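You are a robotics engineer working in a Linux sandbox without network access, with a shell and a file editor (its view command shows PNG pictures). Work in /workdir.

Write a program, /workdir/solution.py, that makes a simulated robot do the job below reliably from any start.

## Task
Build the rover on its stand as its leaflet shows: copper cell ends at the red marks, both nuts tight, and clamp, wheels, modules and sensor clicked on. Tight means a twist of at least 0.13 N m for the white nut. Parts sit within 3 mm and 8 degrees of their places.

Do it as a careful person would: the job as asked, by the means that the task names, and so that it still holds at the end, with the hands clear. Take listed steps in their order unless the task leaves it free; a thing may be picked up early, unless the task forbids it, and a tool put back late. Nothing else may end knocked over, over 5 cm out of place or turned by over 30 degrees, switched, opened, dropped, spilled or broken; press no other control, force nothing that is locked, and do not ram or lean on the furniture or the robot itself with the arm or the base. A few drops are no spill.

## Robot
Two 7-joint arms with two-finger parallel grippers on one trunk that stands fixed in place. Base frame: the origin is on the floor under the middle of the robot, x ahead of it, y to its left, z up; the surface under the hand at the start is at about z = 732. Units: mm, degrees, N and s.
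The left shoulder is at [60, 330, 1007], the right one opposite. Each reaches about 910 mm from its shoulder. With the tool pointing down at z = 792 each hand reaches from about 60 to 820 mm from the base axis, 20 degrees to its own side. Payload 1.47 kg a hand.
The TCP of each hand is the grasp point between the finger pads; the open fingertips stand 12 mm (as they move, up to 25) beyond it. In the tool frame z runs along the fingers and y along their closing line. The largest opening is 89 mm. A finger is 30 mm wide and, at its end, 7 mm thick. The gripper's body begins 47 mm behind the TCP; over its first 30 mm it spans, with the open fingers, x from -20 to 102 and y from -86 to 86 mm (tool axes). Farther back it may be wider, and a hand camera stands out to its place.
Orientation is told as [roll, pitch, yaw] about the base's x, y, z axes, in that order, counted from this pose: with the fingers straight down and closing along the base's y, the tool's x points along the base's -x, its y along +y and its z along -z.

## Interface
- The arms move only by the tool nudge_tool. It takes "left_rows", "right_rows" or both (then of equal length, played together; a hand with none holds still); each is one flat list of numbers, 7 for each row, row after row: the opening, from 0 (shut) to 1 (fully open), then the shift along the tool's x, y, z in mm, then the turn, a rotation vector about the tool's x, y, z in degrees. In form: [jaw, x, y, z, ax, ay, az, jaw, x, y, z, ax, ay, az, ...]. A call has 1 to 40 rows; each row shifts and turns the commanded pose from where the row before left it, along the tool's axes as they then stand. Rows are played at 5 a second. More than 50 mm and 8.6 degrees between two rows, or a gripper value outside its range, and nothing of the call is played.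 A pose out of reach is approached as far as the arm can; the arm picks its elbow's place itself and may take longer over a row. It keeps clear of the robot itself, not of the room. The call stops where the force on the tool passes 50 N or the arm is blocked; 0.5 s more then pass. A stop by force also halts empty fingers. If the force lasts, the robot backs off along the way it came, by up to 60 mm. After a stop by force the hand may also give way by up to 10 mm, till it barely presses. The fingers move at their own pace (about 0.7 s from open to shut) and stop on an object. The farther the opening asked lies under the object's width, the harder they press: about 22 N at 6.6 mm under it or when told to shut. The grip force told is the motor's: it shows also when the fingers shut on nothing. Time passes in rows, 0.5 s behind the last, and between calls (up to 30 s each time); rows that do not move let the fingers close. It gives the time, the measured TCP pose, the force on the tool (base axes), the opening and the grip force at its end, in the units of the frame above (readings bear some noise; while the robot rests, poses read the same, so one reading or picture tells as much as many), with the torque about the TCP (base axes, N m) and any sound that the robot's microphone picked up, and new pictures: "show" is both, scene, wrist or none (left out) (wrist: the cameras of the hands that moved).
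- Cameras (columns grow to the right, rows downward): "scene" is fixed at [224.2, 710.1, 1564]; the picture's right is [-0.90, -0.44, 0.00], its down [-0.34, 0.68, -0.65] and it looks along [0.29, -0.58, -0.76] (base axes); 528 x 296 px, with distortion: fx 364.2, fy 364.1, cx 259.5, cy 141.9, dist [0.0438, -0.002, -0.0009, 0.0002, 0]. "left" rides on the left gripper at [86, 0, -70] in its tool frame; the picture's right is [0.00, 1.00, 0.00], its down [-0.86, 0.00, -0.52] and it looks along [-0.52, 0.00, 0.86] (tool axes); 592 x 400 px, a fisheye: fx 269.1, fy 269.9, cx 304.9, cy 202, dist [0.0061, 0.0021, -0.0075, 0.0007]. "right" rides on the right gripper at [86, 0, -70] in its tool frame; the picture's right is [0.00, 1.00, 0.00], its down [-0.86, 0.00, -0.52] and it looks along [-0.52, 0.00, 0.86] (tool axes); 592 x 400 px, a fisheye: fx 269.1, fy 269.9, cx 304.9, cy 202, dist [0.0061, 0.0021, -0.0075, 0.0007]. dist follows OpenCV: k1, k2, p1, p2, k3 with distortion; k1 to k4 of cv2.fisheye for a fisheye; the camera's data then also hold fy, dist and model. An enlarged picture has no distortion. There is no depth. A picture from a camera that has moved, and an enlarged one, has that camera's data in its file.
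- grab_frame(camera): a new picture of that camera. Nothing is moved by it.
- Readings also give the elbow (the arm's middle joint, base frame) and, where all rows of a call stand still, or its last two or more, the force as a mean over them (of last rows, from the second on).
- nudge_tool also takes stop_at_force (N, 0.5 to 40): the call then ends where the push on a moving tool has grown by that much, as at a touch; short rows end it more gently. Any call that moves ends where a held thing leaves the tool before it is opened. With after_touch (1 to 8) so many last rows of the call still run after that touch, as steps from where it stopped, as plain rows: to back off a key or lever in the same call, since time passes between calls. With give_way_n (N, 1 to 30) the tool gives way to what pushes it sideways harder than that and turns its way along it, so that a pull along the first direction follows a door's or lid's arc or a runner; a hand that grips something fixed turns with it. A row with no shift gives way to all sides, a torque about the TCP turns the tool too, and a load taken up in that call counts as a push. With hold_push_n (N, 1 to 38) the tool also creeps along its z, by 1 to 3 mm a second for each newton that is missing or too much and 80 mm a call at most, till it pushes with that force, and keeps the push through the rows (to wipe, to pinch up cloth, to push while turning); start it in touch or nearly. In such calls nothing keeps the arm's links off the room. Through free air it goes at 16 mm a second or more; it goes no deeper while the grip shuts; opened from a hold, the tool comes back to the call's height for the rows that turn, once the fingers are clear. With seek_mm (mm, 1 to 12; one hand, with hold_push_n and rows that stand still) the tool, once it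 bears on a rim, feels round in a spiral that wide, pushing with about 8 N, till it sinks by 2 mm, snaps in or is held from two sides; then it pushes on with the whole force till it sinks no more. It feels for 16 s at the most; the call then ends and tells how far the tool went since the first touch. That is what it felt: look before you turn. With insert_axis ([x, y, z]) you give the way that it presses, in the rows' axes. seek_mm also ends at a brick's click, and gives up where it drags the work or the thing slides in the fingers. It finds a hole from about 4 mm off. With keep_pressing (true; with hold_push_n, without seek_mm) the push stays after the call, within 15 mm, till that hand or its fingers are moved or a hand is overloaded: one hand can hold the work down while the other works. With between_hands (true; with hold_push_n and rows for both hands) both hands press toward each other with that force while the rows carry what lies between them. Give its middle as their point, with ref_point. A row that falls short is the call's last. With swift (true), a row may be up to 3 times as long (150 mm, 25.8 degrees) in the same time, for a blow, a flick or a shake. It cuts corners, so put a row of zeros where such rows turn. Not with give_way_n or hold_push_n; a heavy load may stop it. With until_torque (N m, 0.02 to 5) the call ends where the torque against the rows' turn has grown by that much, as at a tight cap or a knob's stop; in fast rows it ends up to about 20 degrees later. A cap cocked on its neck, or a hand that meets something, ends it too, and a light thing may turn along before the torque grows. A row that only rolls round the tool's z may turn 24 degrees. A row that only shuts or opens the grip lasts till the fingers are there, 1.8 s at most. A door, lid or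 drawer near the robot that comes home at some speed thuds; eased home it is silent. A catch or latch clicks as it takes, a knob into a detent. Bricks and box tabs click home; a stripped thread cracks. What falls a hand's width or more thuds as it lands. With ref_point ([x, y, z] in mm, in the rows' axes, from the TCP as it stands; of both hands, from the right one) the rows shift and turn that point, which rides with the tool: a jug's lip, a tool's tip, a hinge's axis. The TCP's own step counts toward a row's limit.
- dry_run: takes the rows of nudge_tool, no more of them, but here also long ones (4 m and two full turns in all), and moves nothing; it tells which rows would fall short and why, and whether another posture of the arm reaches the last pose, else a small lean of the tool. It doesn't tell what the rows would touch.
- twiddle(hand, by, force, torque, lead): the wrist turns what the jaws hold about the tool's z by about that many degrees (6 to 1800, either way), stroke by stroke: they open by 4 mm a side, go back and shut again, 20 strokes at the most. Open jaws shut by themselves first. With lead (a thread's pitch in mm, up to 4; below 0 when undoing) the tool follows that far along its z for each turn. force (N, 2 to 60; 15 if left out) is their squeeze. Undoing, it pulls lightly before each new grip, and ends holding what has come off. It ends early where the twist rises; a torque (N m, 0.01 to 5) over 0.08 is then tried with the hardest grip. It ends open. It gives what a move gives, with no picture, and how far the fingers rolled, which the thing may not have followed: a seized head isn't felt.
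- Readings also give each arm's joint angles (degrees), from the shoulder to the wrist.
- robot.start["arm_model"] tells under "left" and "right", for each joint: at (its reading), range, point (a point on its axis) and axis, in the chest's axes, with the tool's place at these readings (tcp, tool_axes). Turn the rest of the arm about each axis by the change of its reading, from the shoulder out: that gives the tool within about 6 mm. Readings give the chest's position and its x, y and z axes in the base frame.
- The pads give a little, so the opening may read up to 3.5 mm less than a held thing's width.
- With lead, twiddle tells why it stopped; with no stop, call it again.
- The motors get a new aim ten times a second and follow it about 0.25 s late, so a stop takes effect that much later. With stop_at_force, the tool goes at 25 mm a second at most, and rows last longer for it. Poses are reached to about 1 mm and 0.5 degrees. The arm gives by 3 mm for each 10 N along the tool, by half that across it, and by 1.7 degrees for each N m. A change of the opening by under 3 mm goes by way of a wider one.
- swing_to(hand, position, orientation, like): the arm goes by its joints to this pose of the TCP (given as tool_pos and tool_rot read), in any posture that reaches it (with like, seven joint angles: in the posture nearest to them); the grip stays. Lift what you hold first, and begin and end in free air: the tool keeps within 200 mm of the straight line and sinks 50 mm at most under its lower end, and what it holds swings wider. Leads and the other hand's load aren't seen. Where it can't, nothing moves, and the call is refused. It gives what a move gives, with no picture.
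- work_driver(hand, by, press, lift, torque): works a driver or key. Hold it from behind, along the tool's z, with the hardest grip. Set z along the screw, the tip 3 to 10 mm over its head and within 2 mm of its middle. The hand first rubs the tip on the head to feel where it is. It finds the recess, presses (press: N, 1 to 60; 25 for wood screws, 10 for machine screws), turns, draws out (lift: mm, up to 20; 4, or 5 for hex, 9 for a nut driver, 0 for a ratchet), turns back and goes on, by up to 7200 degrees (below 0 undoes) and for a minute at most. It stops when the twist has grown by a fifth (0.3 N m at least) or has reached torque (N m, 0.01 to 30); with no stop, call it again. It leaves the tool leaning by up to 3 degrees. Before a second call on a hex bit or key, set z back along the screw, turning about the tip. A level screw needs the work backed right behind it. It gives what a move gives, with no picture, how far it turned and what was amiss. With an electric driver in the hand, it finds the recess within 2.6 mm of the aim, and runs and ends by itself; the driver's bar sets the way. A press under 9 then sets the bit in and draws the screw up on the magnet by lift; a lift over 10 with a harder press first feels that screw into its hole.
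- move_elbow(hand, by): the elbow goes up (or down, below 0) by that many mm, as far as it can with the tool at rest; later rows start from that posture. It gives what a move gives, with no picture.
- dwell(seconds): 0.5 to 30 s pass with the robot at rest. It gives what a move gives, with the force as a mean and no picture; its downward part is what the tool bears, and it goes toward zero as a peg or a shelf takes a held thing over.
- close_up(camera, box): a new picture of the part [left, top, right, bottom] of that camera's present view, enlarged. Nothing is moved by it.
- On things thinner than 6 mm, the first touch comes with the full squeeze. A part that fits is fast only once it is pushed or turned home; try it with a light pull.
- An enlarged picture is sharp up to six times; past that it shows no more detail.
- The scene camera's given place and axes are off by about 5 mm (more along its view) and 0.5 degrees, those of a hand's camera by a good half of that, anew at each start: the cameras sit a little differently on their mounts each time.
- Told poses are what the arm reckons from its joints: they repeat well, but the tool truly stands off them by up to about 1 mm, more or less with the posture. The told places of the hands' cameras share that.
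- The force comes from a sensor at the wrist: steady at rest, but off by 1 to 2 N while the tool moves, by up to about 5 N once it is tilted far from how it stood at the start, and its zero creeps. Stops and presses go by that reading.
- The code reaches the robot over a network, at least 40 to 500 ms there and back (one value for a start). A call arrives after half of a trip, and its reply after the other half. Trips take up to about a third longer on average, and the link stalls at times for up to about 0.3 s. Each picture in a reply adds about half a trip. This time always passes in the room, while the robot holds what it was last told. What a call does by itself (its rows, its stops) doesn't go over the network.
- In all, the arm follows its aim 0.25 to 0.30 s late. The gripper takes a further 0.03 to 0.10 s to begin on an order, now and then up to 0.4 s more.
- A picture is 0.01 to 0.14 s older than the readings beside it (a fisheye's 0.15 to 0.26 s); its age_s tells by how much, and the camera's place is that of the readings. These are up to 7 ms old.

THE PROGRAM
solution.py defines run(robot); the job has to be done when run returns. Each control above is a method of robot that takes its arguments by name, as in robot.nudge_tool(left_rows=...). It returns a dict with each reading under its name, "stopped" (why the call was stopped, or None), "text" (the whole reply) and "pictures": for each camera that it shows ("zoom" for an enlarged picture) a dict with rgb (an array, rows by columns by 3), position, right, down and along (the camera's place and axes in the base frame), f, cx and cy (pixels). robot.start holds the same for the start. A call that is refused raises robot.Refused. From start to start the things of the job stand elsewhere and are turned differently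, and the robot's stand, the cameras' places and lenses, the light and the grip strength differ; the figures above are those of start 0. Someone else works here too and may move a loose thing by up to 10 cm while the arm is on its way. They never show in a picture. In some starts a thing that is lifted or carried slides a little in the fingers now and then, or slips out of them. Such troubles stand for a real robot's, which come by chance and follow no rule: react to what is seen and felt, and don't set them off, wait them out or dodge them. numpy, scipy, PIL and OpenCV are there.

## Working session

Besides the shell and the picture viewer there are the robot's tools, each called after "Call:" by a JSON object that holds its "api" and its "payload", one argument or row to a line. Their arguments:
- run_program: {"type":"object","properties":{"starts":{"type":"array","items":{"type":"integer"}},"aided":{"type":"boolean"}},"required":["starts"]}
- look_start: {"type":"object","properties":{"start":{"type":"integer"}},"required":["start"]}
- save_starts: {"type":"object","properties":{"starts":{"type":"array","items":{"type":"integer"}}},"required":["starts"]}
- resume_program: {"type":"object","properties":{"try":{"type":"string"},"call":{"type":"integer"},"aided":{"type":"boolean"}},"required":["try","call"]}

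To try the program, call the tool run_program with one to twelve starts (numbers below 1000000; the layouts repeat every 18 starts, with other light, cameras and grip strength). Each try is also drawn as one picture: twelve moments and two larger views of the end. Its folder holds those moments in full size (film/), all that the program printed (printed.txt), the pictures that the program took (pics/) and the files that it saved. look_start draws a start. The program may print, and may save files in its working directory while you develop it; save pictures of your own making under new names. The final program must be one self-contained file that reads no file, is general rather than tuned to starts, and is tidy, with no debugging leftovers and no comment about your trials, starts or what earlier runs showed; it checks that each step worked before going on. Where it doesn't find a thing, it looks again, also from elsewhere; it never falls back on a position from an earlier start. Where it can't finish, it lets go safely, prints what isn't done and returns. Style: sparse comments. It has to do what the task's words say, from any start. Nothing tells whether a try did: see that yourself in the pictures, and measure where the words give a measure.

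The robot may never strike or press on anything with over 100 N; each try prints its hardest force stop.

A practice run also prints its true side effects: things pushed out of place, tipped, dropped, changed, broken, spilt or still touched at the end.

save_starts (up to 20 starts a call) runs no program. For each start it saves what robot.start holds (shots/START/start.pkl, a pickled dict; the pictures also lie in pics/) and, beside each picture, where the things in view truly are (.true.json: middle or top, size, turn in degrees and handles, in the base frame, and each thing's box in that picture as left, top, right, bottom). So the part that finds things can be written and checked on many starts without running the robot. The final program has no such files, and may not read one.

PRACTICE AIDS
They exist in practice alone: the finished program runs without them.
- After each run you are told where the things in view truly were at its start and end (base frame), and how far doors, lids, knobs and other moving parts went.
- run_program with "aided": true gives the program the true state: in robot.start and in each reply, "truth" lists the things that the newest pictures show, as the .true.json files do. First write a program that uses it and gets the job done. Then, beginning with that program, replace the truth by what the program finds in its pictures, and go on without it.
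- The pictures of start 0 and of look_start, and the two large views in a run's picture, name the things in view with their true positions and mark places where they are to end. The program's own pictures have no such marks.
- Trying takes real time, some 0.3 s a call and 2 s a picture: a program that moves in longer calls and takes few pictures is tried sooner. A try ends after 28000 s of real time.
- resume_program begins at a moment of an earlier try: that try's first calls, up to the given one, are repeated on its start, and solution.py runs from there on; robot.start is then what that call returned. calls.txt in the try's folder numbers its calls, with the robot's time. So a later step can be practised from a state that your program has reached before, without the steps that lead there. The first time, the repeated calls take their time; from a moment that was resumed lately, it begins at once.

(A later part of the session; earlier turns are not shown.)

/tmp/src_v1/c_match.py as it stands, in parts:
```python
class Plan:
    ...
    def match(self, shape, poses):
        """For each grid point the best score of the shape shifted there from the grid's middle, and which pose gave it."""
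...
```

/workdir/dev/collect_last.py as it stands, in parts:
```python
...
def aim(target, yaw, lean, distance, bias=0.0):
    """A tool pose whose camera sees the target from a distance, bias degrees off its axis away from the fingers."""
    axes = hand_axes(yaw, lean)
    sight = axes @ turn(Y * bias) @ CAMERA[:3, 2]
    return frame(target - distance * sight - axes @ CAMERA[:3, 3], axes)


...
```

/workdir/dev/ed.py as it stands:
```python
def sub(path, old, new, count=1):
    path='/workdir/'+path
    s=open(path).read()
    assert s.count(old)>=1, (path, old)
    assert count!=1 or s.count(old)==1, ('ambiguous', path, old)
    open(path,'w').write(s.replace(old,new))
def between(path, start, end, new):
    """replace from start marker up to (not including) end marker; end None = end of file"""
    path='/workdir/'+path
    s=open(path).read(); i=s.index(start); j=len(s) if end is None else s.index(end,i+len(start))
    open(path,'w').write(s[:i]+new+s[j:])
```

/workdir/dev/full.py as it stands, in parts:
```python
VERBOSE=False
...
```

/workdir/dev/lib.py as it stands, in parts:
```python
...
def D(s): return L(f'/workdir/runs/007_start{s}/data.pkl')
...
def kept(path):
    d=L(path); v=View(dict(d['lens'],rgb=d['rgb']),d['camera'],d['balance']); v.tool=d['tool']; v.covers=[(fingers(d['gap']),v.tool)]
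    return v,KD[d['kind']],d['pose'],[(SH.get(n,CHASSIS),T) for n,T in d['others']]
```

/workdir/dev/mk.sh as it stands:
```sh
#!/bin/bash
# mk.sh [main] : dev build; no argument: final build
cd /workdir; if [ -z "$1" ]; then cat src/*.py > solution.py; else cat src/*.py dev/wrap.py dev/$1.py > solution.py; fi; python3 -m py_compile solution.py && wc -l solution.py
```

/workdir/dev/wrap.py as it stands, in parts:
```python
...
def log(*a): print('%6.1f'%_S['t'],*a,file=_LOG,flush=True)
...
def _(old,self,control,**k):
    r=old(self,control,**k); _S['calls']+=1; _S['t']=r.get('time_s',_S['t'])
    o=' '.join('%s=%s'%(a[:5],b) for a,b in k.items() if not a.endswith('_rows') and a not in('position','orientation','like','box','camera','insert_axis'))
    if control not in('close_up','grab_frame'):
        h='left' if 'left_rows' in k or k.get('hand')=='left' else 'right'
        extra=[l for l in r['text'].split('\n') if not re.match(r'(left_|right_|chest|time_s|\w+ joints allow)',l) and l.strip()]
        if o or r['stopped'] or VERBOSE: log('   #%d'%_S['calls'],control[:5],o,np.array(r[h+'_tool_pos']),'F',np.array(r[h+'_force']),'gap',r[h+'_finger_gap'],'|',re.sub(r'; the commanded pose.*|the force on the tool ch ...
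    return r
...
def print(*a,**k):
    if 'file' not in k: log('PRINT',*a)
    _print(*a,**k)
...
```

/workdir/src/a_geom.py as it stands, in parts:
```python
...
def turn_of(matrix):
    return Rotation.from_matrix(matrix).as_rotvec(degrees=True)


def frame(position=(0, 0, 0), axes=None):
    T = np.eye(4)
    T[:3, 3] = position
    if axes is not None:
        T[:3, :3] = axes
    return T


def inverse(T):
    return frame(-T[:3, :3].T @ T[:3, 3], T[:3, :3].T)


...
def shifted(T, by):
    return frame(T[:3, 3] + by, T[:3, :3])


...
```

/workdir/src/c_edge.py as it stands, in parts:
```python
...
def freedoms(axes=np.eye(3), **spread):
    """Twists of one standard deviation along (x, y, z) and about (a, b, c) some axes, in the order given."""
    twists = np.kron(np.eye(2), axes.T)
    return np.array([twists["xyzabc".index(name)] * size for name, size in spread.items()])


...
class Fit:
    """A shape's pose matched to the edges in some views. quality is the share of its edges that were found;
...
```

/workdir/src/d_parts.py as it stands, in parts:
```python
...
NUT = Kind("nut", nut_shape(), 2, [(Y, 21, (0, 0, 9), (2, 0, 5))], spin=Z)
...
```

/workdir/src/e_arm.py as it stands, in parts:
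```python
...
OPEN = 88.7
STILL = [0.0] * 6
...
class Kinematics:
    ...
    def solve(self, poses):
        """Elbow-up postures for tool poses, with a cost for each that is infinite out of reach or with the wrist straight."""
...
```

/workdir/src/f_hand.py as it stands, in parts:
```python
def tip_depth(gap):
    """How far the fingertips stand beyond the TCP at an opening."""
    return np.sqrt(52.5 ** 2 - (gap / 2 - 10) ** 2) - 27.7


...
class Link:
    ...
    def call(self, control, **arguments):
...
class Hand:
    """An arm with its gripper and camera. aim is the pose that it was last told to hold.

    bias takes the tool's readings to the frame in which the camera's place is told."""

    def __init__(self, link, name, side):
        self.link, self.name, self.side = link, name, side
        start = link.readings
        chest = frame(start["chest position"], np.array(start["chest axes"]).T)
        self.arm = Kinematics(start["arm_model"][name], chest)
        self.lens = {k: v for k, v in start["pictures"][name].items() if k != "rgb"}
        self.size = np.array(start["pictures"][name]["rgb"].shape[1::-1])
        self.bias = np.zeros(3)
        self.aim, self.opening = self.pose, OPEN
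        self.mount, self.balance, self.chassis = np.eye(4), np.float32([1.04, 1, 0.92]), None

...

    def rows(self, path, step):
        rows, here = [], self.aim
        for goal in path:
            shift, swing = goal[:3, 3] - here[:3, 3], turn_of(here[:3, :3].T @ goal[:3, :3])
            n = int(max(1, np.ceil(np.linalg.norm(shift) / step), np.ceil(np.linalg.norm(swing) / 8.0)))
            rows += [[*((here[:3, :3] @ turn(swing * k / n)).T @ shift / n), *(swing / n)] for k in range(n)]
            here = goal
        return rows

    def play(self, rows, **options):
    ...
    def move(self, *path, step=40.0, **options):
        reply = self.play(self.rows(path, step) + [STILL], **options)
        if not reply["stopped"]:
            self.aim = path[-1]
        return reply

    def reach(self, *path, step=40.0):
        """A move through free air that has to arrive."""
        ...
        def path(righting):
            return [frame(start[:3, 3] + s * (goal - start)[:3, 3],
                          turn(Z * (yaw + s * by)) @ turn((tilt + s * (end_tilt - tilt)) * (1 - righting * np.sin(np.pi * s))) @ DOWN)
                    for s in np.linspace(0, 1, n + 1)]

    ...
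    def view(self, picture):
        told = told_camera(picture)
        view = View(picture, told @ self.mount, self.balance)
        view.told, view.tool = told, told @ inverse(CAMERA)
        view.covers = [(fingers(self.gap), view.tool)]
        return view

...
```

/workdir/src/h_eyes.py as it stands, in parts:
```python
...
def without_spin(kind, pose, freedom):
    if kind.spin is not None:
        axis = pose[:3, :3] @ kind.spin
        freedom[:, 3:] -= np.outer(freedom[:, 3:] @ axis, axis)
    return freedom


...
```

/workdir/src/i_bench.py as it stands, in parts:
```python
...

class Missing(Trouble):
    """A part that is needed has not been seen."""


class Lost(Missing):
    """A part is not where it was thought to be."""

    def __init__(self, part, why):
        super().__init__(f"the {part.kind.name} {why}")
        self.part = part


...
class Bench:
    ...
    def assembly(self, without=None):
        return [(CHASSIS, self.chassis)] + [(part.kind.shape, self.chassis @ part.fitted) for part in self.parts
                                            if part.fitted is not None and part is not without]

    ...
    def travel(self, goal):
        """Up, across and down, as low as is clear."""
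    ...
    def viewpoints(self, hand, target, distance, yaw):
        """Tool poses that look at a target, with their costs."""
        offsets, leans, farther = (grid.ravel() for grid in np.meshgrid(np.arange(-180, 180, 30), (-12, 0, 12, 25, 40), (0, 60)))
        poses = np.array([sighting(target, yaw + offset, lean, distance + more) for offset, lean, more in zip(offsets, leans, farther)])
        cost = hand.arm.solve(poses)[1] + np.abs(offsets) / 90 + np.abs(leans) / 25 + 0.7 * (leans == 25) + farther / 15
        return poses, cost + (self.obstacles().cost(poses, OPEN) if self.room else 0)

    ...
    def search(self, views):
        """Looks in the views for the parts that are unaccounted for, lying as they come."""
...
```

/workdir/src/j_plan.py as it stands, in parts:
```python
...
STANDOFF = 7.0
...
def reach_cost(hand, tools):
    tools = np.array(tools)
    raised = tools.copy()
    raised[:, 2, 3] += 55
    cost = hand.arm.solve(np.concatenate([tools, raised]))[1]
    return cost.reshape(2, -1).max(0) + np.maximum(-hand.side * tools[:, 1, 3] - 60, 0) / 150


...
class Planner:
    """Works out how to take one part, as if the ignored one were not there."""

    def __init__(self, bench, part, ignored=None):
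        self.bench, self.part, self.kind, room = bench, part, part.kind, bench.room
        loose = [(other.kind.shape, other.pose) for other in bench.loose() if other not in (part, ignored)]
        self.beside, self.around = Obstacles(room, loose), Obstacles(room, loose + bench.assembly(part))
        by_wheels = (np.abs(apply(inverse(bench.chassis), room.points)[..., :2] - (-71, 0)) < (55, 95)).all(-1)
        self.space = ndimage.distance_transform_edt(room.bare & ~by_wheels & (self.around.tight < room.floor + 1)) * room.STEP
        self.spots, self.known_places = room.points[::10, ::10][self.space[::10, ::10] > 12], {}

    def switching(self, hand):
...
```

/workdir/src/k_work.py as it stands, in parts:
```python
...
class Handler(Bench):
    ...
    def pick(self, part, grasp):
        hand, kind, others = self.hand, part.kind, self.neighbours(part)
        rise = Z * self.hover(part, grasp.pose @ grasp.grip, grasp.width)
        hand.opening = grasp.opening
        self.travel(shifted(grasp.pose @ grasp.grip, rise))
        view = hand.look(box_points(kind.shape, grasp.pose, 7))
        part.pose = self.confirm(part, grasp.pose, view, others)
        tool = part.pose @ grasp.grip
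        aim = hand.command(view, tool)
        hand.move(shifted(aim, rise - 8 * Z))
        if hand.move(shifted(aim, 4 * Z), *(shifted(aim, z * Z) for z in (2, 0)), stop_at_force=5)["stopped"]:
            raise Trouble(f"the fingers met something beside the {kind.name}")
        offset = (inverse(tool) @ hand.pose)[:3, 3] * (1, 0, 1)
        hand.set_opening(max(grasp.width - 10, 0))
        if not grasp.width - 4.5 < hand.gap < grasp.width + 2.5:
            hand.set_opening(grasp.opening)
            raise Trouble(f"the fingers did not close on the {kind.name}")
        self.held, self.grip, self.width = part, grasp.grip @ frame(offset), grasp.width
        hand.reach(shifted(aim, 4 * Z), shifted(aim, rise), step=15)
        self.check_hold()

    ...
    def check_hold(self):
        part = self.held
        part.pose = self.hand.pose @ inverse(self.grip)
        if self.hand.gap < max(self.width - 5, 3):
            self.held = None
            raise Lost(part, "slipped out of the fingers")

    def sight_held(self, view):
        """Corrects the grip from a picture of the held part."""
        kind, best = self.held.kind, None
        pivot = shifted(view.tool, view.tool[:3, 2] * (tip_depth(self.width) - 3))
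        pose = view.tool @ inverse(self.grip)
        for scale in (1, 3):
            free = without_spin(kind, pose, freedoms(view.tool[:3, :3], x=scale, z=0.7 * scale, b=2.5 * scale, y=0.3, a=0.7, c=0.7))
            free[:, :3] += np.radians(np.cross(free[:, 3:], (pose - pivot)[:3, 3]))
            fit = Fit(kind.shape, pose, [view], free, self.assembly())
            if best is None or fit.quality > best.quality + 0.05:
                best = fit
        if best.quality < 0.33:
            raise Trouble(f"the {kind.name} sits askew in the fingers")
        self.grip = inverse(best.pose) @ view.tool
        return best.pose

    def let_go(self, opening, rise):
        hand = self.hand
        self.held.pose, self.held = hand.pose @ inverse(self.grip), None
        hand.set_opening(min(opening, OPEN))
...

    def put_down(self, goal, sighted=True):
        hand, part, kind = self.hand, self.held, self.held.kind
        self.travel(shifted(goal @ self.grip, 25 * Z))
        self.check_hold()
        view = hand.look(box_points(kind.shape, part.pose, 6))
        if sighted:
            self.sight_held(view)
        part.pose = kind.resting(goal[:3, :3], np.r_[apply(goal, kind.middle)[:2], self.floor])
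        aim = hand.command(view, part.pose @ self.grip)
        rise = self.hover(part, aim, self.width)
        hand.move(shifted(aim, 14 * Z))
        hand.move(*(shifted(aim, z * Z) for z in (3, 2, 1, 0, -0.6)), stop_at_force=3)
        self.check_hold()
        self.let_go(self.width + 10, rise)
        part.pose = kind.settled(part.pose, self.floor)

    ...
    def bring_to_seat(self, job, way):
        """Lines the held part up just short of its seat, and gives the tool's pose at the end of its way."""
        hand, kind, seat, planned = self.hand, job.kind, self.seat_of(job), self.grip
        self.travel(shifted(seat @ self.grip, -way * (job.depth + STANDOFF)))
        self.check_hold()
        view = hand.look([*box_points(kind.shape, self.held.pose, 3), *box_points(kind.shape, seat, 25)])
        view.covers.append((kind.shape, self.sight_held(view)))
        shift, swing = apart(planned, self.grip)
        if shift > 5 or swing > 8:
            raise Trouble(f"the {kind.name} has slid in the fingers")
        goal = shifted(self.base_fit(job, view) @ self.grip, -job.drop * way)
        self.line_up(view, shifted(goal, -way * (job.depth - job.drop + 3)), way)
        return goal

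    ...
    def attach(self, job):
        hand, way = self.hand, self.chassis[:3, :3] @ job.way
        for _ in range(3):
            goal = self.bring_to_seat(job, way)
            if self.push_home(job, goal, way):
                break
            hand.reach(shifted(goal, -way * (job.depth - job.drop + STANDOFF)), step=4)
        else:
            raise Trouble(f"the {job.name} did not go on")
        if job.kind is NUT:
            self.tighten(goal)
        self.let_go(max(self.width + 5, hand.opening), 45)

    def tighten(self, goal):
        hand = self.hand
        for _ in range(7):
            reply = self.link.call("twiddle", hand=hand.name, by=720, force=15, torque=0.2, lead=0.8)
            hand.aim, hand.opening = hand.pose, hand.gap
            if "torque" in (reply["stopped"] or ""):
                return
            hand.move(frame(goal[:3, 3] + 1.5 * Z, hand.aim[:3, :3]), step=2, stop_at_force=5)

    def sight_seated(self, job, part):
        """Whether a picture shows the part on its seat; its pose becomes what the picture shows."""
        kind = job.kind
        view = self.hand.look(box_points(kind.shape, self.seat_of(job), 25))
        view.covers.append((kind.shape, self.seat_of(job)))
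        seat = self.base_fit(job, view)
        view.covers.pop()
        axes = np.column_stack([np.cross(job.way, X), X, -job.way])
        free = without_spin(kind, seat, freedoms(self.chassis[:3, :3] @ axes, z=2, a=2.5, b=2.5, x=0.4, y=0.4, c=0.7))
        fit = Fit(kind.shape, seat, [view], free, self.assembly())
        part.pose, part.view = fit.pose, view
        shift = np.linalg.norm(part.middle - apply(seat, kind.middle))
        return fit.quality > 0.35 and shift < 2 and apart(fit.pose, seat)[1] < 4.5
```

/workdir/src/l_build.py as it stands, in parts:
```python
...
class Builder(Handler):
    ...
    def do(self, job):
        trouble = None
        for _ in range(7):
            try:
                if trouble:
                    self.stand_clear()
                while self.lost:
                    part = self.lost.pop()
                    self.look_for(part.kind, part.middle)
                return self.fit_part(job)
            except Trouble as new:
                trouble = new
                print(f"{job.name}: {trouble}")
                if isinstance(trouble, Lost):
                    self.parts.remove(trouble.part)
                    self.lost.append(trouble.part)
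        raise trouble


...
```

```bash
cd /workdir && cat > dev/t21.py <<'E'
exec(open('/workdir/dev/lib.py').read())
import re
def held(v,k,pose,o,hyps):
    pivot = shifted(v.tool, v.tool[:3, 2] * (tip_depth(v.covers and 30) - 3)); out=[]
    for h in hyps:
        free = without_spin(k, pose, freedoms(v.tool[:3, :3], **h))
        free[:, :3] += np.radians(np.cross(free[:, 3:], (pose - pivot)[:3, 3]))
        fit = Fit(k.shape, pose, [v], free, o); D=inverse(inverse(pose)@v.tool)@inverse(fit.pose)@v.tool
        out+=[np.r_[D[:3,3],turn_of(D[:3,:3])[1]].round(1),round(float(fit.quality),2)]
    return out
H=[dict(x=1,z=.7,b=2.5,y=.3,a=.7,c=.7),dict(x=.45,z=.45,b=2.5,y=.5,a=.7,c=.7),dict(z=2.5,b=6,x=.6,y=.5,a=.7,c=.7)]
for s in (8,3):
  txt=open('runs/015_start%d/log.txt'%s).read()
  for n in re.findall(r' held .* v(\d+)\n',txt):
    v,k,p,o=kept('runs/015_start%d/v%s.pkl'%(s,n))
    print(s,n,k.name[:5],*held(v,k,p,o,H))
E
python3 dev/t21.py | sed 's/  */ /g'
```

```text
8 003 motor [ 0.6 0. -1.1 0.7] 0.67 [ 0.4 0. -0.8 0.4] 0.64 [ 0.6 0. -1.2 0.8] 0.68
8 006 motor [-0.2 0.3 -0.5 0.9] 0.66 [-0.3 0.3 -0.3 0.8] 0.66 [-0.1 0.3 -0.6 0.9] 0.66
8 012 motor [ 0.2 -0. -1. -0. ] 0.77 [ 0.1 0. -0.9 -0.1] 0.76 [ 0.3 -0. -1.1 0. ] 0.78
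8 015 motor [-0.1 -0. -0. 0.4] 0.71 [-0.1 -0. -0. 0.4] 0.71 [-0.1 -0. -0. 0.4] 0.71
8 021 clamp [-0.2 0.2 0.2 0.1] 0.79 [-0.1 0.2 0.1 0.2] 0.79 [-0.2 0.1 0.3 0. ] 0.77
8 027 wheel [ 0.3 0.1 -0.1 -0.3] 0.7 [ 0.1 0.1 -0.1 -0. ] 0.71 [ 0.3 0.1 -0.1 -0.3] 0.7
8 030 wheel [ 0.4 0.2 -0. -0. ] 0.69 [ 0.3 0.2 -0. 0. ] 0.69 [ 0.3 0.2 -0. -0. ] 0.69
8 036 wheel [ 0.2 -0. -0.7 -0.3] 0.82 [ 0.1 -0. -0.6 -0.3] 0.8 [ 0.3 -0. -0.8 -0.2] 0.82
8 039 wheel [ 0.1 -0.1 -0.1 -0.9] 0.52 [ 0.1 -0.2 -0.1 -0.9] 0.52 [ 0.2 -0.2 -0.2 -1. ] 0.52
8 045 holde [ 0.2 0.2 -0.3 0.3] 0.58 [ 0.2 0.2 -0.3 0.3] 0.58 [ 0.2 0.2 -0.3 0.3] 0.58
8 052 cell [-0.4 -0.2 0.5 -0. ] 0.83 [-0.1 -0.3 0.2 -0. ] 0.83 [-0.4 -0.2 0.6 -0. ] 0.83
8 059 cell [-1.3 0.8 1.1 0. ] 0.81 [-0.6 0.9 0.3 0. ] 0.76 [-1.2 0.8 1. -0. ] 0.8
8 066 cell [ 0. -0.4 1.2 0. ] 0.8 [ 0.4 -0.5 0.7 0. ] 0.76 [-0.4 -0.3 1.7 0. ] 0.82
8 073 cell [-1.1 -0.3 1.2 -0. ] 0.76 [-0.4 -0.4 0.4 -0. ] 0.71 [-1.2 -0.3 1.3 0. ] 0.77
8 075 cell [-0.4 -0.4 -0.9 0. ] 0.85 [-0.5 -0.4 -0.8 0. ] 0.85 [ 0.1 -0.5 -1.5 0. ] 0.88
8 081 deck [ 0.1 0. -0.2 0.3] 0.68 [ 0.1 0.7 -0.1 0.2] 0.74 [-0.1 0.4 0.6 -0.5] 0.62
8 087 nut [ 0.1 -0.2 0.6 0.8] 0.72 [ 0.1 -0.1 0.6 0.8] 0.72 [-0.1 -0.1 1. 0.6] 0.72
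8 093 nut [ 0. 0.2 0.3 -0.7] 0.8 [ 0.1 0.2 0.2 -0.6] 0.8 [-0. 0.2 0.4 -0.8] 0.8
8 099 drive [-0.5 -0. 0.4 0. ] 0.7 [-0.3 -0. 0.2 0.1] 0.69 [-0.5 -0. 0.3 0. ] 0.7
8 105 contr [-0.1 0.1 -0.2 0.7] 0.78 [-0.1 0.1 -0.1 0.6] 0.78 [-0. 0.1 -0.2 0.7] 0.78
8 111 senso [ 0.2 -0.2 0.3 0.5] 0.71 [ 0.1 -0.2 0.3 0.4] 0.71 [ 0. -0.2 0.4 0.6] 0.71
3 003 motor [ 0.2 -0.4 -2.6 -1.3] 0.48 [-1.9 -0.4 -1.3 2.7] 0.37 [ 0.7 -0.5 -3.2 -1.4] 0.53
3 006 motor [-0.7 -0.3 0. 0.3] 0.56 [-0.6 -0.3 -0.1 0.3] 0.55 [-0.6 -0.3 -0. 0.4] 0.55
3 012 motor [ 0.5 0.1 -0.9 0.1] 0.53 [ 0.3 0.1 -0.6 -0.1] 0.51 [ 0.6 0.1 -1. 0.2] 0.54
3 015 motor [-0.4 -0.3 0.3 0.2] 0.62 [-0.3 -0.3 0.1 0.4] 0.62 [-0.4 -0.3 0.3 0.2] 0.62
3 027 clamp [ 0.3 -0.2 -0. -0.6] 0.73 [ 0.2 -0.2 -0. -0.6] 0.73 [ 0.3 -0.2 -0. -0.6] 0.73
3 043 wheel [ 1.4 -0. -1.1 -5.4] 0.44 [ 1.9 -0.2 -0.7 -6.6] 0.45 [ 0.3 -0.2 -3.9 -0. ] 0.72
3 046 wheel [ 0.7 -0.2 -0.8 -1. ] 0.73 [ 0.5 -0.2 -0.7 -0.9] 0.72 [ 0.7 -0.2 -0.9 -1.1] 0.73
3 052 holde [ 0.3 -0.3 -0.7 0. ] 0.58 [ 0.2 -0.3 -0.7 -0. ] 0.58 [ 0.3 -0.3 -0.8 0. ] 0.58
3 055 wheel [ 0.2 -0.2 -0.3 -0.1] 0.7 [ 0.2 -0.3 -0.2 -0.1] 0.7 [ 0.3 -0.3 -0.3 -0.1] 0.7
3 058 wheel [-0.6 -0.1 -1.1 -1. ] 0.46 [-0.6 -0.2 -1. -0.7] 0.37 [-0. -0.2 -1.6 -1.4] 0.46
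3 064 holde [ 0.5 -0.1 -0.5 0. ] 0.49 [ 0.4 -0.1 -0.4 -0. ] 0.49 [ 0.5 -0.1 -0.5 -0.1] 0.49
3 071 cell [-0.9 -0.5 0.5 0. ] 0.72 [-0.4 -0.6 0. -0. ] 0.71 [-0.6 -0.6 0.2 0. ] 0.71
3 078 cell [-0.6 -0.7 -0.2 0. ] 0.68 [-0.4 -0.7 -0.4 -0. ] 0.7 [-0.1 -0.8 -0.8 0. ] 0.7
3 085 cell [-0.2 -0.6 0.8 -0. ] 0.66 [ 0.1 -0.6 0.4 -0. ] 0.65 [-0.4 -0.6 0.9 -0. ] 0.67
3 092 cell [-1.7 -0.5 -0.8 0. ] 0.73 [-1.4 -0.5 -1.2 -0. ] 0.74 [-0.7 -0.6 -2. -0. ] 0.74
3 098 deck [-0.4 0.5 -0.1 0.1] 0.52 [-0.4 0.6 -0.1 0.1] 0.52 [-0.4 0.6 -0.1 0.1] 0.52
3 104 nut [-0.5 -0.1 0.6 1.3] 0.66 [-0.4 -0.1 0.4 1.4] 0.65 [-0.6 -0.1 0.8 1.2] 0.66
3 110 nut [ 0.1 -0.2 0.3 -0.7] 0.84 [ 0.1 -0.2 0.2 -0.6] 0.83 [ 0. -0.2 0.4 -0.7] 0.84
3 116 drive [ 1. 0.6 0.2 -0. ] 0.73 [ 0.9 0.6 0.4 -1. ] 0.72 [ 0.7 0.6 0.7 -1.2] 0.71
3 119 drive [-0.5 -0.2 0.1 1.3] 0.76 [-0.5 -0.2 0. 1.3] 0.76 [-0.5 -0.2 0.1 1.3] 0.76
3 125 contr [ 1. -0.1 -0. 1.6] 0.77 [ 0.7 -0.2 0.4 1.4] 0.75 [ 0.7 -0.2 0.3 1.6] 0.75
3 131 senso [-0.1 0. 0.1 0.4] 0.77 [-0.1 0. 0.1 0.4] 0.77 [-0.1 0. 0.2 0.5] 0.77
```

```bash
cd /workdir && python3 - <<'E'
exec(open('dev/ed.py').read())
between('src/i_bench.py','class Missing(Trouble)','class Lost','')
sub('src/i_bench.py','class Lost(Missing)','class Lost(Trouble)')
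sub('src/j_plan.py','''"""Works out how to take one part, as if the ignored one were not there."""

    def __init__(self, bench, part, ignored=None):''','''"""Works out how to take one part."""

    def __init__(self, bench, part):''')
sub('src/j_plan.py','if other not in (part, ignored)]','if other is not part]')
# setbacks
sub('src/f_hand.py','''    bias takes the tool's readings to the frame in which the camera's place is told."""''','''    bias takes the tool's readings to the frame in which the camera's place is told.
    setbacks are the goals at which something went wrong."""''')
sub('src/f_hand.py','''        self.aim, self.opening = self.pose, OPEN
''','''        self.aim, self.goal, self.opening, self.setbacks = self.pose, self.pose, OPEN, []
''')
sub('src/f_hand.py','''    def rows(self, path, step):''','''    def effort(self, poses):
        """How awkward poses are for the arm, counting setbacks near them."""
        poses = np.array(poses)
        cost = self.arm.solve(poses)[1]
        for setback in self.setbacks:
            cost += 1.5 * (np.linalg.norm((poses - setback)[:, :3, 3], axis=1) < 50) * (np.abs(poses - setback)[:, :3, :3].max((1, 2)) < 0.2)
        return cost

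    def rows(self, path, step):''')
sub('src/f_hand.py','''        reply = self.play(self.rows(path, step) + [STILL], **options)
''','''        self.goal = path[-1]
        reply = self.play(self.rows(path, step) + [STILL], **options)
''')
sub('src/i_bench.py','cost = hand.arm.solve(poses)[1] + np.abs(offsets)','cost = hand.effort(poses) + np.abs(offsets)')
sub('src/j_plan.py','cost = hand.arm.solve(np.concatenate([tools, raised]))[1]','cost = hand.effort([*tools, *raised])')
between('src/k_work.py','        for scale in (1, 3):','            if best is None or','''        for slide, spread in ((0, dict(x=0.5, z=0.6, b=2.5)), (2, dict(x=0.6, z=2.5, b=6))):
            free = without_spin(kind, pose, freedoms(view.tool[:3, :3], **spread, y=0.5, a=0.7, c=0.7))
            free[:, :3] += np.radians(np.cross(free[:, 3:], (pose - pivot)[:3, 3]))
            fit = Fit(kind.shape, shifted(pose, slide * view.tool[:3, 2]), [view], free, self.assembly())
''')
sub('src/k_work.py','best.quality + 0.05','best.quality + 0.06')
sub('src/k_work.py','''    def sight_held(self, view):''','''    def carry(self, goal):
        try:
            self.travel(goal)
        finally:
            self.check_hold()

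    def sight_held(self, view):''')
sub('src/k_work.py','''        self.travel(shifted(goal @ self.grip, 25 * Z))
        self.check_hold()
''','''        self.carry(shifted(goal @ self.grip, 25 * Z))
''')
sub('src/k_work.py','''        self.travel(shifted(seat @ self.grip, -way * (job.depth + STANDOFF)))
        self.check_hold()
''','''        self.carry(shifted(seat @ self.grip, -way * (job.depth + STANDOFF)))
''')
sub('src/k_work.py','''        hand.reach(shifted(aim, 4 * Z), shifted(aim, rise), step=15)
        self.check_hold()''','''        hand.move(shifted(aim, 4 * Z), shifted(aim, rise), step=15)
        self.check_hold()''')
between('src/k_work.py','        if job.kind is NUT:\n            self.tighten(goal)','    def sight_seated','''        if job.kind is NUT:
            self.tighten(goal @ inverse(self.grip))
        self.let_go(max(self.width + 5, hand.opening), 45)

    def tighten(self, seat):
        hand = self.hand
        for _ in range(12):
            reply = self.link.call("twiddle", hand=hand.name, by=360, force=15, torque=0.2, lead=0.8)
            hand.aim, hand.opening = hand.pose, hand.gap
            if "torque" in (reply["stopped"] or ""):
                return
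            hand.move(frame(seat[:3, 3] + Z * (10.3 + tip_depth(21)), hand.aim[:3, :3]), step=2, stop_at_force=5)

''')
sub('src/l_build.py','for _ in range(7):\n            try:','for _ in range(10):\n            try:')
sub('src/l_build.py','''                print(f"{job.name}: {trouble}")
''','''                print(f"{job.name}: {trouble}")
                self.hand.setbacks.append(self.hand.goal)
''')
sub('dev/wrap.py',"if o or r['stopped'] or VERBOSE:","if o or r['stopped'] or VERBOSE or 'heard' in r['text']:")
E
cat > dev/sum.py <<'E'
import sys,re,glob
# short digest of a run's logs
for f in sorted(glob.glob('/workdir/runs/%03d_start*/log.txt'%int(sys.argv[1])),key=lambda f:int(re.search(r'start(\d+)',f)[1])):
    s=re.search(r'start(\d+)',f)[1]
    if len(sys.argv)>2 and s not in sys.argv[2:]: continue
    job=''; out=[]; last=''
    for l in open(f):
        l=re.sub(r' +',' ',l.strip()).replace('[ ','[')
        m=re.match(r'[\d.]+ ===== (.*) #',l)
        if m: job=m[1]
        v=re.search(r'v\d\d\d',l); last=v[0] if v else last
        if 'PRINT' in l and 'PRINT t ' not in l and 'is built' not in l: out.append(l.split('PRINT ')[1][:70]+' '+last)
        elif 'NOT ' in l: out.append(job+': '+l.split(' ',1)[1][:90])
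        elif ' held [' in l:
            x=[float(a) for a in re.search(r'\[(.*?)\]',l)[1].split()]
            if abs(x[0])>1.5 or abs(x[2])>2 or abs(x[4])>3: out.append('%s: slid x%.1f z%.1f b%.0f %s'%(job,x[0],x[2],x[4],last))
        elif 'seek_' in l and job!='clamp': out.append(job+': seek '+(re.search(r'touch: (\[.*?\])',l) or [0,'-'])[1])
        elif re.search(r'heard: (?!snap)',l): out.append(job+': '+re.search(r'heard: [^/]*',l)[0])
        elif 'Traceback' in l or 'Error' in l: out.append(l[:100])
    print(s,'|',' ; '.join(out))
E
python3 dev/sum.py 15; dev/mk.sh full; grep -n "twidd" runs/015_start3/log.txt | tail -2 | cut -c1-330
```

```text
3 | left motor: slid x0.7 z-3.2 b-1 v003 ; clamp: the fingers did not close on the clamp v020 ; clamp: the clamp is not where it was v021 ; left wheel: the left hand did not arrive (stopped in row 15 (left hand v032 ; left wheel: the wheel slipped out of the fingers v032 ; left wheel: the left hand did not arrive (stopped in row 26 (left hand v037 ; left wheel: the wheel slipped out of the fingers v037 ; left wheel: slid x0.4 z-3.9 b-0 v043 ; cell 2: NOT SEATED cell 2 [-0.16 -0.04 2.28 -0.1 0. 0.04] [0.69] v081 ; cell 4: slid x-1.7 z-0.8 b-0 v092 ; controller: seek [-0.2, -0.3, -4.6] ; sensor: seek [-0.2, -0.1, -0.7]
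8 | cell 3: seek [-0.4, 1.2, -3.5] ; cell 4: slid x-2.5 z2.8 b0 v073 ; cell 4: seek [-0.8, -0.6, -2.3] ; cell 4: NOT HOME [1.26 -0.28 2.33 -0.16 -0.1 1.24] ; cell 4: seek [-2.2, -4.5, -4.9] ; controller: seek [-0.7, -0.1, -4.6]
13 | left motor: the motor has gone v003 ; cell 1: seek [-0.2, 0.5, -4.4] ; controller: slid x1.8 z-0.5 b0 v115 ; controller: seek [-1.2, -2.2, -4.8] ; sensor: seek [0.1, -0.5, -0.7]
2062 solution.py
280:1042.2    #420 twidd hand=right by=720 force=15 torqu=0.2 lead=0.8 [500.8 -75.  818.9] F [-0.1 -0.1  0.1] gap 31.5 | fingers rolled: 720.0 / strokes: 6
282:1056.5    #422 twidd hand=right by=720 force=15 torqu=0.2 lead=0.8 [501.  -74.9 820. ] F [-0.1 -0.4  0.3] gap 31.5 | fingers rolled: 27.0 / strokes: 2 / stopped: the twist at the wrist rose to the torque asked for
```

```bash
cd /workdir && cat src/a_geom.py src/e_arm.py; free -m
```

```text
"""Builds the rover kit on its stand. Parts are found by fitting solid models to hand-camera pictures."""
import itertools
from functools import lru_cache, partial, reduce

import cv2
import numpy as np
from scipy import ndimage
from scipy.optimize import least_squares
from scipy.spatial import ConvexHull
from scipy.spatial.transform import Rotation

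# ---------------------------------------------------------------- geometry (mm, degrees)

X, Y, Z = np.eye(3)
DOWN = np.diag([-1.0, 1.0, -1.0])


def unit(v):
    return v / np.maximum(np.linalg.norm(v, axis=-1, keepdims=True), 1e-9)


def turn(vector):
    return Rotation.from_rotvec(vector, degrees=True).as_matrix()


def turn_of(matrix):
    return Rotation.from_matrix(matrix).as_rotvec(degrees=True)


def frame(position=(0, 0, 0), axes=None):
    T = np.eye(4)
    T[:3, 3] = position
    if axes is not None:
        T[:3, :3] = axes
    return T


def inverse(T):
    return frame(-T[:3, :3].T @ T[:3, 3], T[:3, :3].T)


def apply(T, points):
    return np.asarray(points, float) @ T[:3, :3].T + T[:3, 3]


def shifted(T, by):
    return frame(T[:3, 3] + by, T[:3, :3])


def turned(T, vector, about=None):
    about = T[:3, 3] if about is None else about
    R = turn(vector)
    return frame(about + R @ (T[:3, 3] - about), R @ T[:3, :3])


def moved(T, twist):
    return turned(shifted(T, twist[:3]), twist[3:])


def twist_between(A, B):
    return np.r_[B[:3, 3] - A[:3, 3], turn_of(B[:3, :3] @ A[:3, :3].T)]


def apart(A, B):
    return np.linalg.norm(A[:3, 3] - B[:3, 3]), np.linalg.norm(turn_of(A[:3, :3].T @ B[:3, :3]))


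def heading(v):
    return np.degrees(np.arctan2(v[1], v[0]))


def hand_axes(yaw, lean=0.0):
    """Fingers down at lean 0; a positive lean raises the camera's side."""
    return turn(Z * yaw) @ turn(Y * lean) @ DOWN


def split_yaw(tool):
    """A tool's orientation as a yaw after a tilt."""
    _, _, z, w = Rotation.from_matrix(tool[:3, :3] @ DOWN).as_quat()
    yaw = 2 * np.degrees(np.arctan2(z, w))
    return yaw, turn_of(turn(-Z * yaw) @ tool[:3, :3] @ DOWN)


def angle(u, v):
    return np.degrees(np.arccos(np.clip(u @ v, -1, 1)))


def onto(u, v):
    """The smallest turn that takes one direction to another."""
    axis = np.cross(u, v)
    if np.linalg.norm(axis) < 1e-6:
        axis = np.cross(u, np.eye(3)[np.argmin(np.abs(u))])
    return turn(unit(axis) * angle(u, v))


def surface(boxes, spacing):
    points = []
    for lo, hi in boxes:
        grid = np.stack(np.meshgrid(*[np.linspace(a, b, int((b - a) / spacing + 0.8) + 1) for a, b in zip(lo, hi)]), -1).reshape(-1, 3)
        points.append(grid[((grid == lo) | (grid == hi)).any(1)])
    return np.vstack(points)


class Shape:
    """Boxes and cylinders, with marks that only show as edges."""

    def __init__(self):
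        self.boxes, self.rods, self.lines, self.rings, self.fillets = [], [], [], [], []

    def box(self, x, y, z, tint, edges=True, fillet=0.0):
        lo, hi = np.sort(np.array([x, y, z], float), axis=1).T
        self.boxes.append((lo + 0.3 * fillet, hi - 0.3 * fillet, tint))
        lo, hi = lo + fillet, hi - fillet
        for k in range(3 * edges):
            for a, b in itertools.product((lo, hi), repeat=2):
                p, q = lo.copy(), hi.copy()
                p[k - 1] = q[k - 1] = a[k - 1]
                p[k - 2] = q[k - 2] = b[k - 2]
                if fillet:
                    self.fillets.append((k, (p + q) / 2, fillet, (q - p)[k] / 2, tint))
                else:
                    self.lines.append((p, q))
        return self

    def rod(self, axis, centre, radius, length, tint):
        centre = np.array(centre, float)
        self.rods.append((axis, centre, radius, length / 2, tint))
        for side in (-0.5, 0.5):
            self.ring(axis, centre + np.eye(3)[axis] * side * length, radius)
        return self

    def ring(self, axis, centre, radius):
        self.rings.append((axis, np.array(centre, float), radius))
        return self

    def outline(self, x, y, z):
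        corners = np.array([(x[0], y[0], z), (x[1], y[0], z), (x[1], y[1], z), (x[0], y[1], z)], float)
        self.lines += [(corners[k - 1], corners[k]) for k in range(4)]
        return self

    def pocket(self, x, y, inner, wall, floor, top, bevel, tint):
        def span(grow):
            return (x - inner[0] / 2 - grow, x + inner[0] / 2 + grow), (y - inner[1] / 2 - grow, y + inner[1] / 2 + grow)

        (ox, oy), (ix, iy) = span(wall), span(bevel)
        for k in (0, 1):
            self.box((ox[k], ix[k]), oy, (floor, top), tint, False).box(ox, (oy[k], iy[k]), (floor, top), tint, False)
        self.lines += [(np.array([a, b, floor]), np.array([a, b, top])) for a in ox for b in oy]
        return self.outline(ox, oy, floor).outline(ox, oy, top).outline(ix, iy, top)

    def bounds(self):
        half = [np.where(np.arange(3) == axis, h, r) for axis, _, r, h, _ in self.rods]
        return ([(lo, hi) for lo, hi, _ in self.boxes]
                + [(rod[1] - h, rod[1] + h) for rod, h in zip(self.rods, half)])

    def extent(self):
        lo, hi = zip(*self.bounds())
        return np.min(lo, 0), np.max(hi, 0)

    def centroid(self):
        lo, hi = np.array(self.bounds()).transpose(1, 0, 2)
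        return np.average((lo + hi) / 2, axis=0, weights=(hi - lo).prod(1))

    def edge_points(self, eye, step):
        lines = list(self.lines)
        for axis, centre, radius, half, _ in self.rods + self.fillets:
            along = np.eye(3)[axis]
            out = (eye - centre) * (1 - along)
            cos = min(radius / max(np.linalg.norm(out), 1e-6), 1.0)
            for side in (-1, 1):
                p = centre + radius * (unit(out) * cos + side * np.cross(along, unit(out)) * np.sqrt(1 - cos ** 2))
                lines.append((p - half * along, p + half * along))
        points, tangents = [], []
        for p, q in lines:
            n = int(np.linalg.norm(q - p) / step + 0.37)
            points.append(p + (np.arange(n)[:, None] + 0.5) / max(n, 1) * (q - p))
            tangents.append(np.tile(unit(q - p), (n, 1)))
        for axis, centre, radius in self.rings:
            a = np.linspace(0, 2 * np.pi, max(16, int(6.3 * radius / step + 0.37)), endpoint=False)[:, None]
            u, v = np.eye(3)[axis - 2], np.eye(3)[axis - 1]
            points.append(centre + radius * (np.cos(a) * u + np.sin(a) * v))
            tangents.append(np.cos(a) * v - np.sin(a) * u)
        return np.vstack(points), np.vstack(tangents)

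    def corners(self):
        """Points that span the shape's hull."""
        points = [np.array(list(itertools.product(*zip(lo, hi)))) for lo, hi, _ in self.boxes]
        a = np.radians(np.arange(0, 360, 15))[:, None]
        for axis, centre, radius, half, _ in self.rods:
            rim = centre + radius * (np.cos(a) * np.eye(3)[axis - 2] + np.sin(a) * np.eye(3)[axis - 1])
            points += [rim + side * half * np.eye(3)[axis] for side in (-1, 1)]
        return np.vstack(points)

    def cast(self, eye, points, grow=0.0):
        """Where the lines from eye to points first meet the shape (1 = at the point), and its tint there."""
        o = np.broadcast_to(eye, points.shape).T.astype(np.float32, order="C")
        d = (points - eye).T.astype(np.float32, order="C")
        d[np.abs(d) < 1e-6] = 1e-6
        first, tints = np.full(len(points), np.inf, np.float32), np.full(len(points), -1)

        def slab(k, lo, hi):
            a, b = (float(lo - grow) - o[k]) / d[k], (float(hi + grow) - o[k]) / d[k]
            return np.minimum(a, b), np.maximum(a, b)

        def meet(tint, *spans):
            enter, leave = (reduce(pick, ends) for pick, ends in zip((np.maximum, np.minimum), zip(*spans)))
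            hit = (enter < leave) & (enter > 0) & (enter < first)
            first[hit], tints[hit] = enter[hit], tint

        for lo, hi, tint in self.boxes:
            meet(tint, *(slab(k, lo[k], hi[k]) for k in range(3)))
        for k, centre, radius, half, tint in self.rods:
            u, v = o[k - 1] - float(centre[k - 1]), o[k - 2] - float(centre[k - 2])
            square = d[k - 1] ** 2 + d[k - 2] ** 2
            mid = -(d[k - 1] * u + d[k - 2] * v) / square
            miss = (d[k - 1] * v - d[k - 2] * u) ** 2 / square
            reach = np.sqrt(np.maximum((radius + grow) ** 2 - miss, 0) / square)
            meet(tint, (mid - reach, mid + reach), slab(k, centre[k] - half, centre[k] + half))
        return first, tints


def both(half):
    return -half, half


# ---------------------------------------------------------------- the arms

OPEN = 88.7
STILL = [0.0] * 6
CAMERA = frame((86.4, 0, -69.5), np.array([[0, -0.855, -0.519], [1, 0, 0], [0, -0.519, 0.855]]))


class Trouble(Exception):
    """A step went wrong in a way that looking again may mend."""


class Kinematics:
    def __init__(self, model, chest):
        self.points = apply(chest, model["point"])
        self.axes = unit(np.array(model["axis"]) @ chest[:3, :3].T)
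        self.at = np.array(model["at"], float)
        self.low, self.high = np.array(model["range"], float).T
        self.tool = chest @ frame(model["tcp"], np.array(model["tool_axes"], float).T)
        self.shoulder = self.points[0]
        self.span = np.linalg.norm(np.diff(self.points[[0, 3, 4]], axis=0), axis=1).sum()

    def forward(self, q):
        R, t = np.tile(np.eye(3), (len(q), 1, 1)), np.zeros((len(q), 3))
        points, axes = [], []
        for k in range(7):
            points.append(R @ self.points[k] + t)
            axes.append(R @ self.axes[k])
            R = R @ turn((q[:, k:k + 1] - self.at[k]) * self.axes[k])
            t = points[-1] - R @ self.points[k]
        return R @ self.tool[:3, 3] + t, R @ self.tool[:3, :3], np.stack(points, 1), np.stack(axes, 1)

    def solve(self, poses):
        """Elbow-up postures for tool poses, with a cost for each that is infinite out of reach or with the wrist straight."""
        poses = np.array(poses).reshape(-1, 4, 4)
        out = poses[:, :3, 3] - 247 * poses[:, :3, 2] - self.shoulder
        bearing = np.degrees(np.arctan2(out[:, 1], out[:, 0]))
        rest = np.tile([0.0, 10, 0, 110, 0, 60, 0], (len(poses), 1))
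        rest[:, 0] = bearing * self.axes[0, 2]
        _, R, _, axes = self.forward(rest)
        swing = Rotation.from_matrix(poses[:, :3, :3] @ R.transpose(0, 2, 1)).as_quat()
        roll = 2 * np.degrees(np.arctan2((swing[:, :3] * axes[:, 6]).sum(1), swing[:, 3]))
        rest[:, 6] = (roll + 180) % 360 - 180
        q, weight = rest.copy(), np.array([1, 0.3, 1, 0.3, 1, 0.3, 0.0])
        for step in range(45):
            q = np.clip(q, self.low + 10, self.high - 10)
            t, R, points, axes = self.forward(q)
            error = np.hstack([(poses[:, :3, 3] - t) / 4, turn_of(poses[:, :3, :3] @ R.transpose(0, 2, 1))])
            J = np.concatenate([np.radians(np.cross(axes, t[:, None] - points)) / 4, axes], 2)
            stiff = 0.01 + 50 * ((q < self.low + 10.01) | (q > self.high - 10.01))
            pull = 0.01 * weight * (rest - q) * 0.3 * (step < 30)
            move = np.linalg.solve(J @ J.transpose(0, 2, 1) + stiff[:, :, None] * np.eye(7),
                                   J @ error[:, :, None] + pull[:, :, None])[:, :, 0]
            q = q + move * np.minimum(1, 20 / np.abs(move).max(1, keepdims=True).clip(1e-9))
        slack = self.span - np.linalg.norm(points[:, 4] - self.shoulder, axis=1)
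        margin = np.minimum(q - self.low, self.high - q).min(1)
        cost = np.maximum(35 - margin, 0) / 15 + np.maximum(40 - slack, 0) / 15 + np.maximum(32 - q[:, 5], 0) / 10
        fine = (np.abs(error).max(1) < 0.5) & (slack > 6) & (q[:, 5] > 18) & (points[:, 3, 2] > self.shoulder[2] - 20)
        return q, np.where(fine, cost, np.inf)
               total        used        free      shared  buff/cache   available
Mem:            3984         325        3580          13         306        3659
Swap:              0           0           0
```

```bash
cd /workdir && sed -i 's/return fit.quality > 0.35 and shift < 2 and apart(fit.pose, seat)\[1\] < 4.5/return fit.quality > 0.35 and shift < 2.8 and apart(fit.pose, seat)[1] < 5/' src/k_work.py && dev/mk.sh full; (while true; do free -m | awk '/Mem/{print $3}'; sleep 20; done > /tmp/mem.txt 2>&1 &) 
```

```text
2062 solution.py
```

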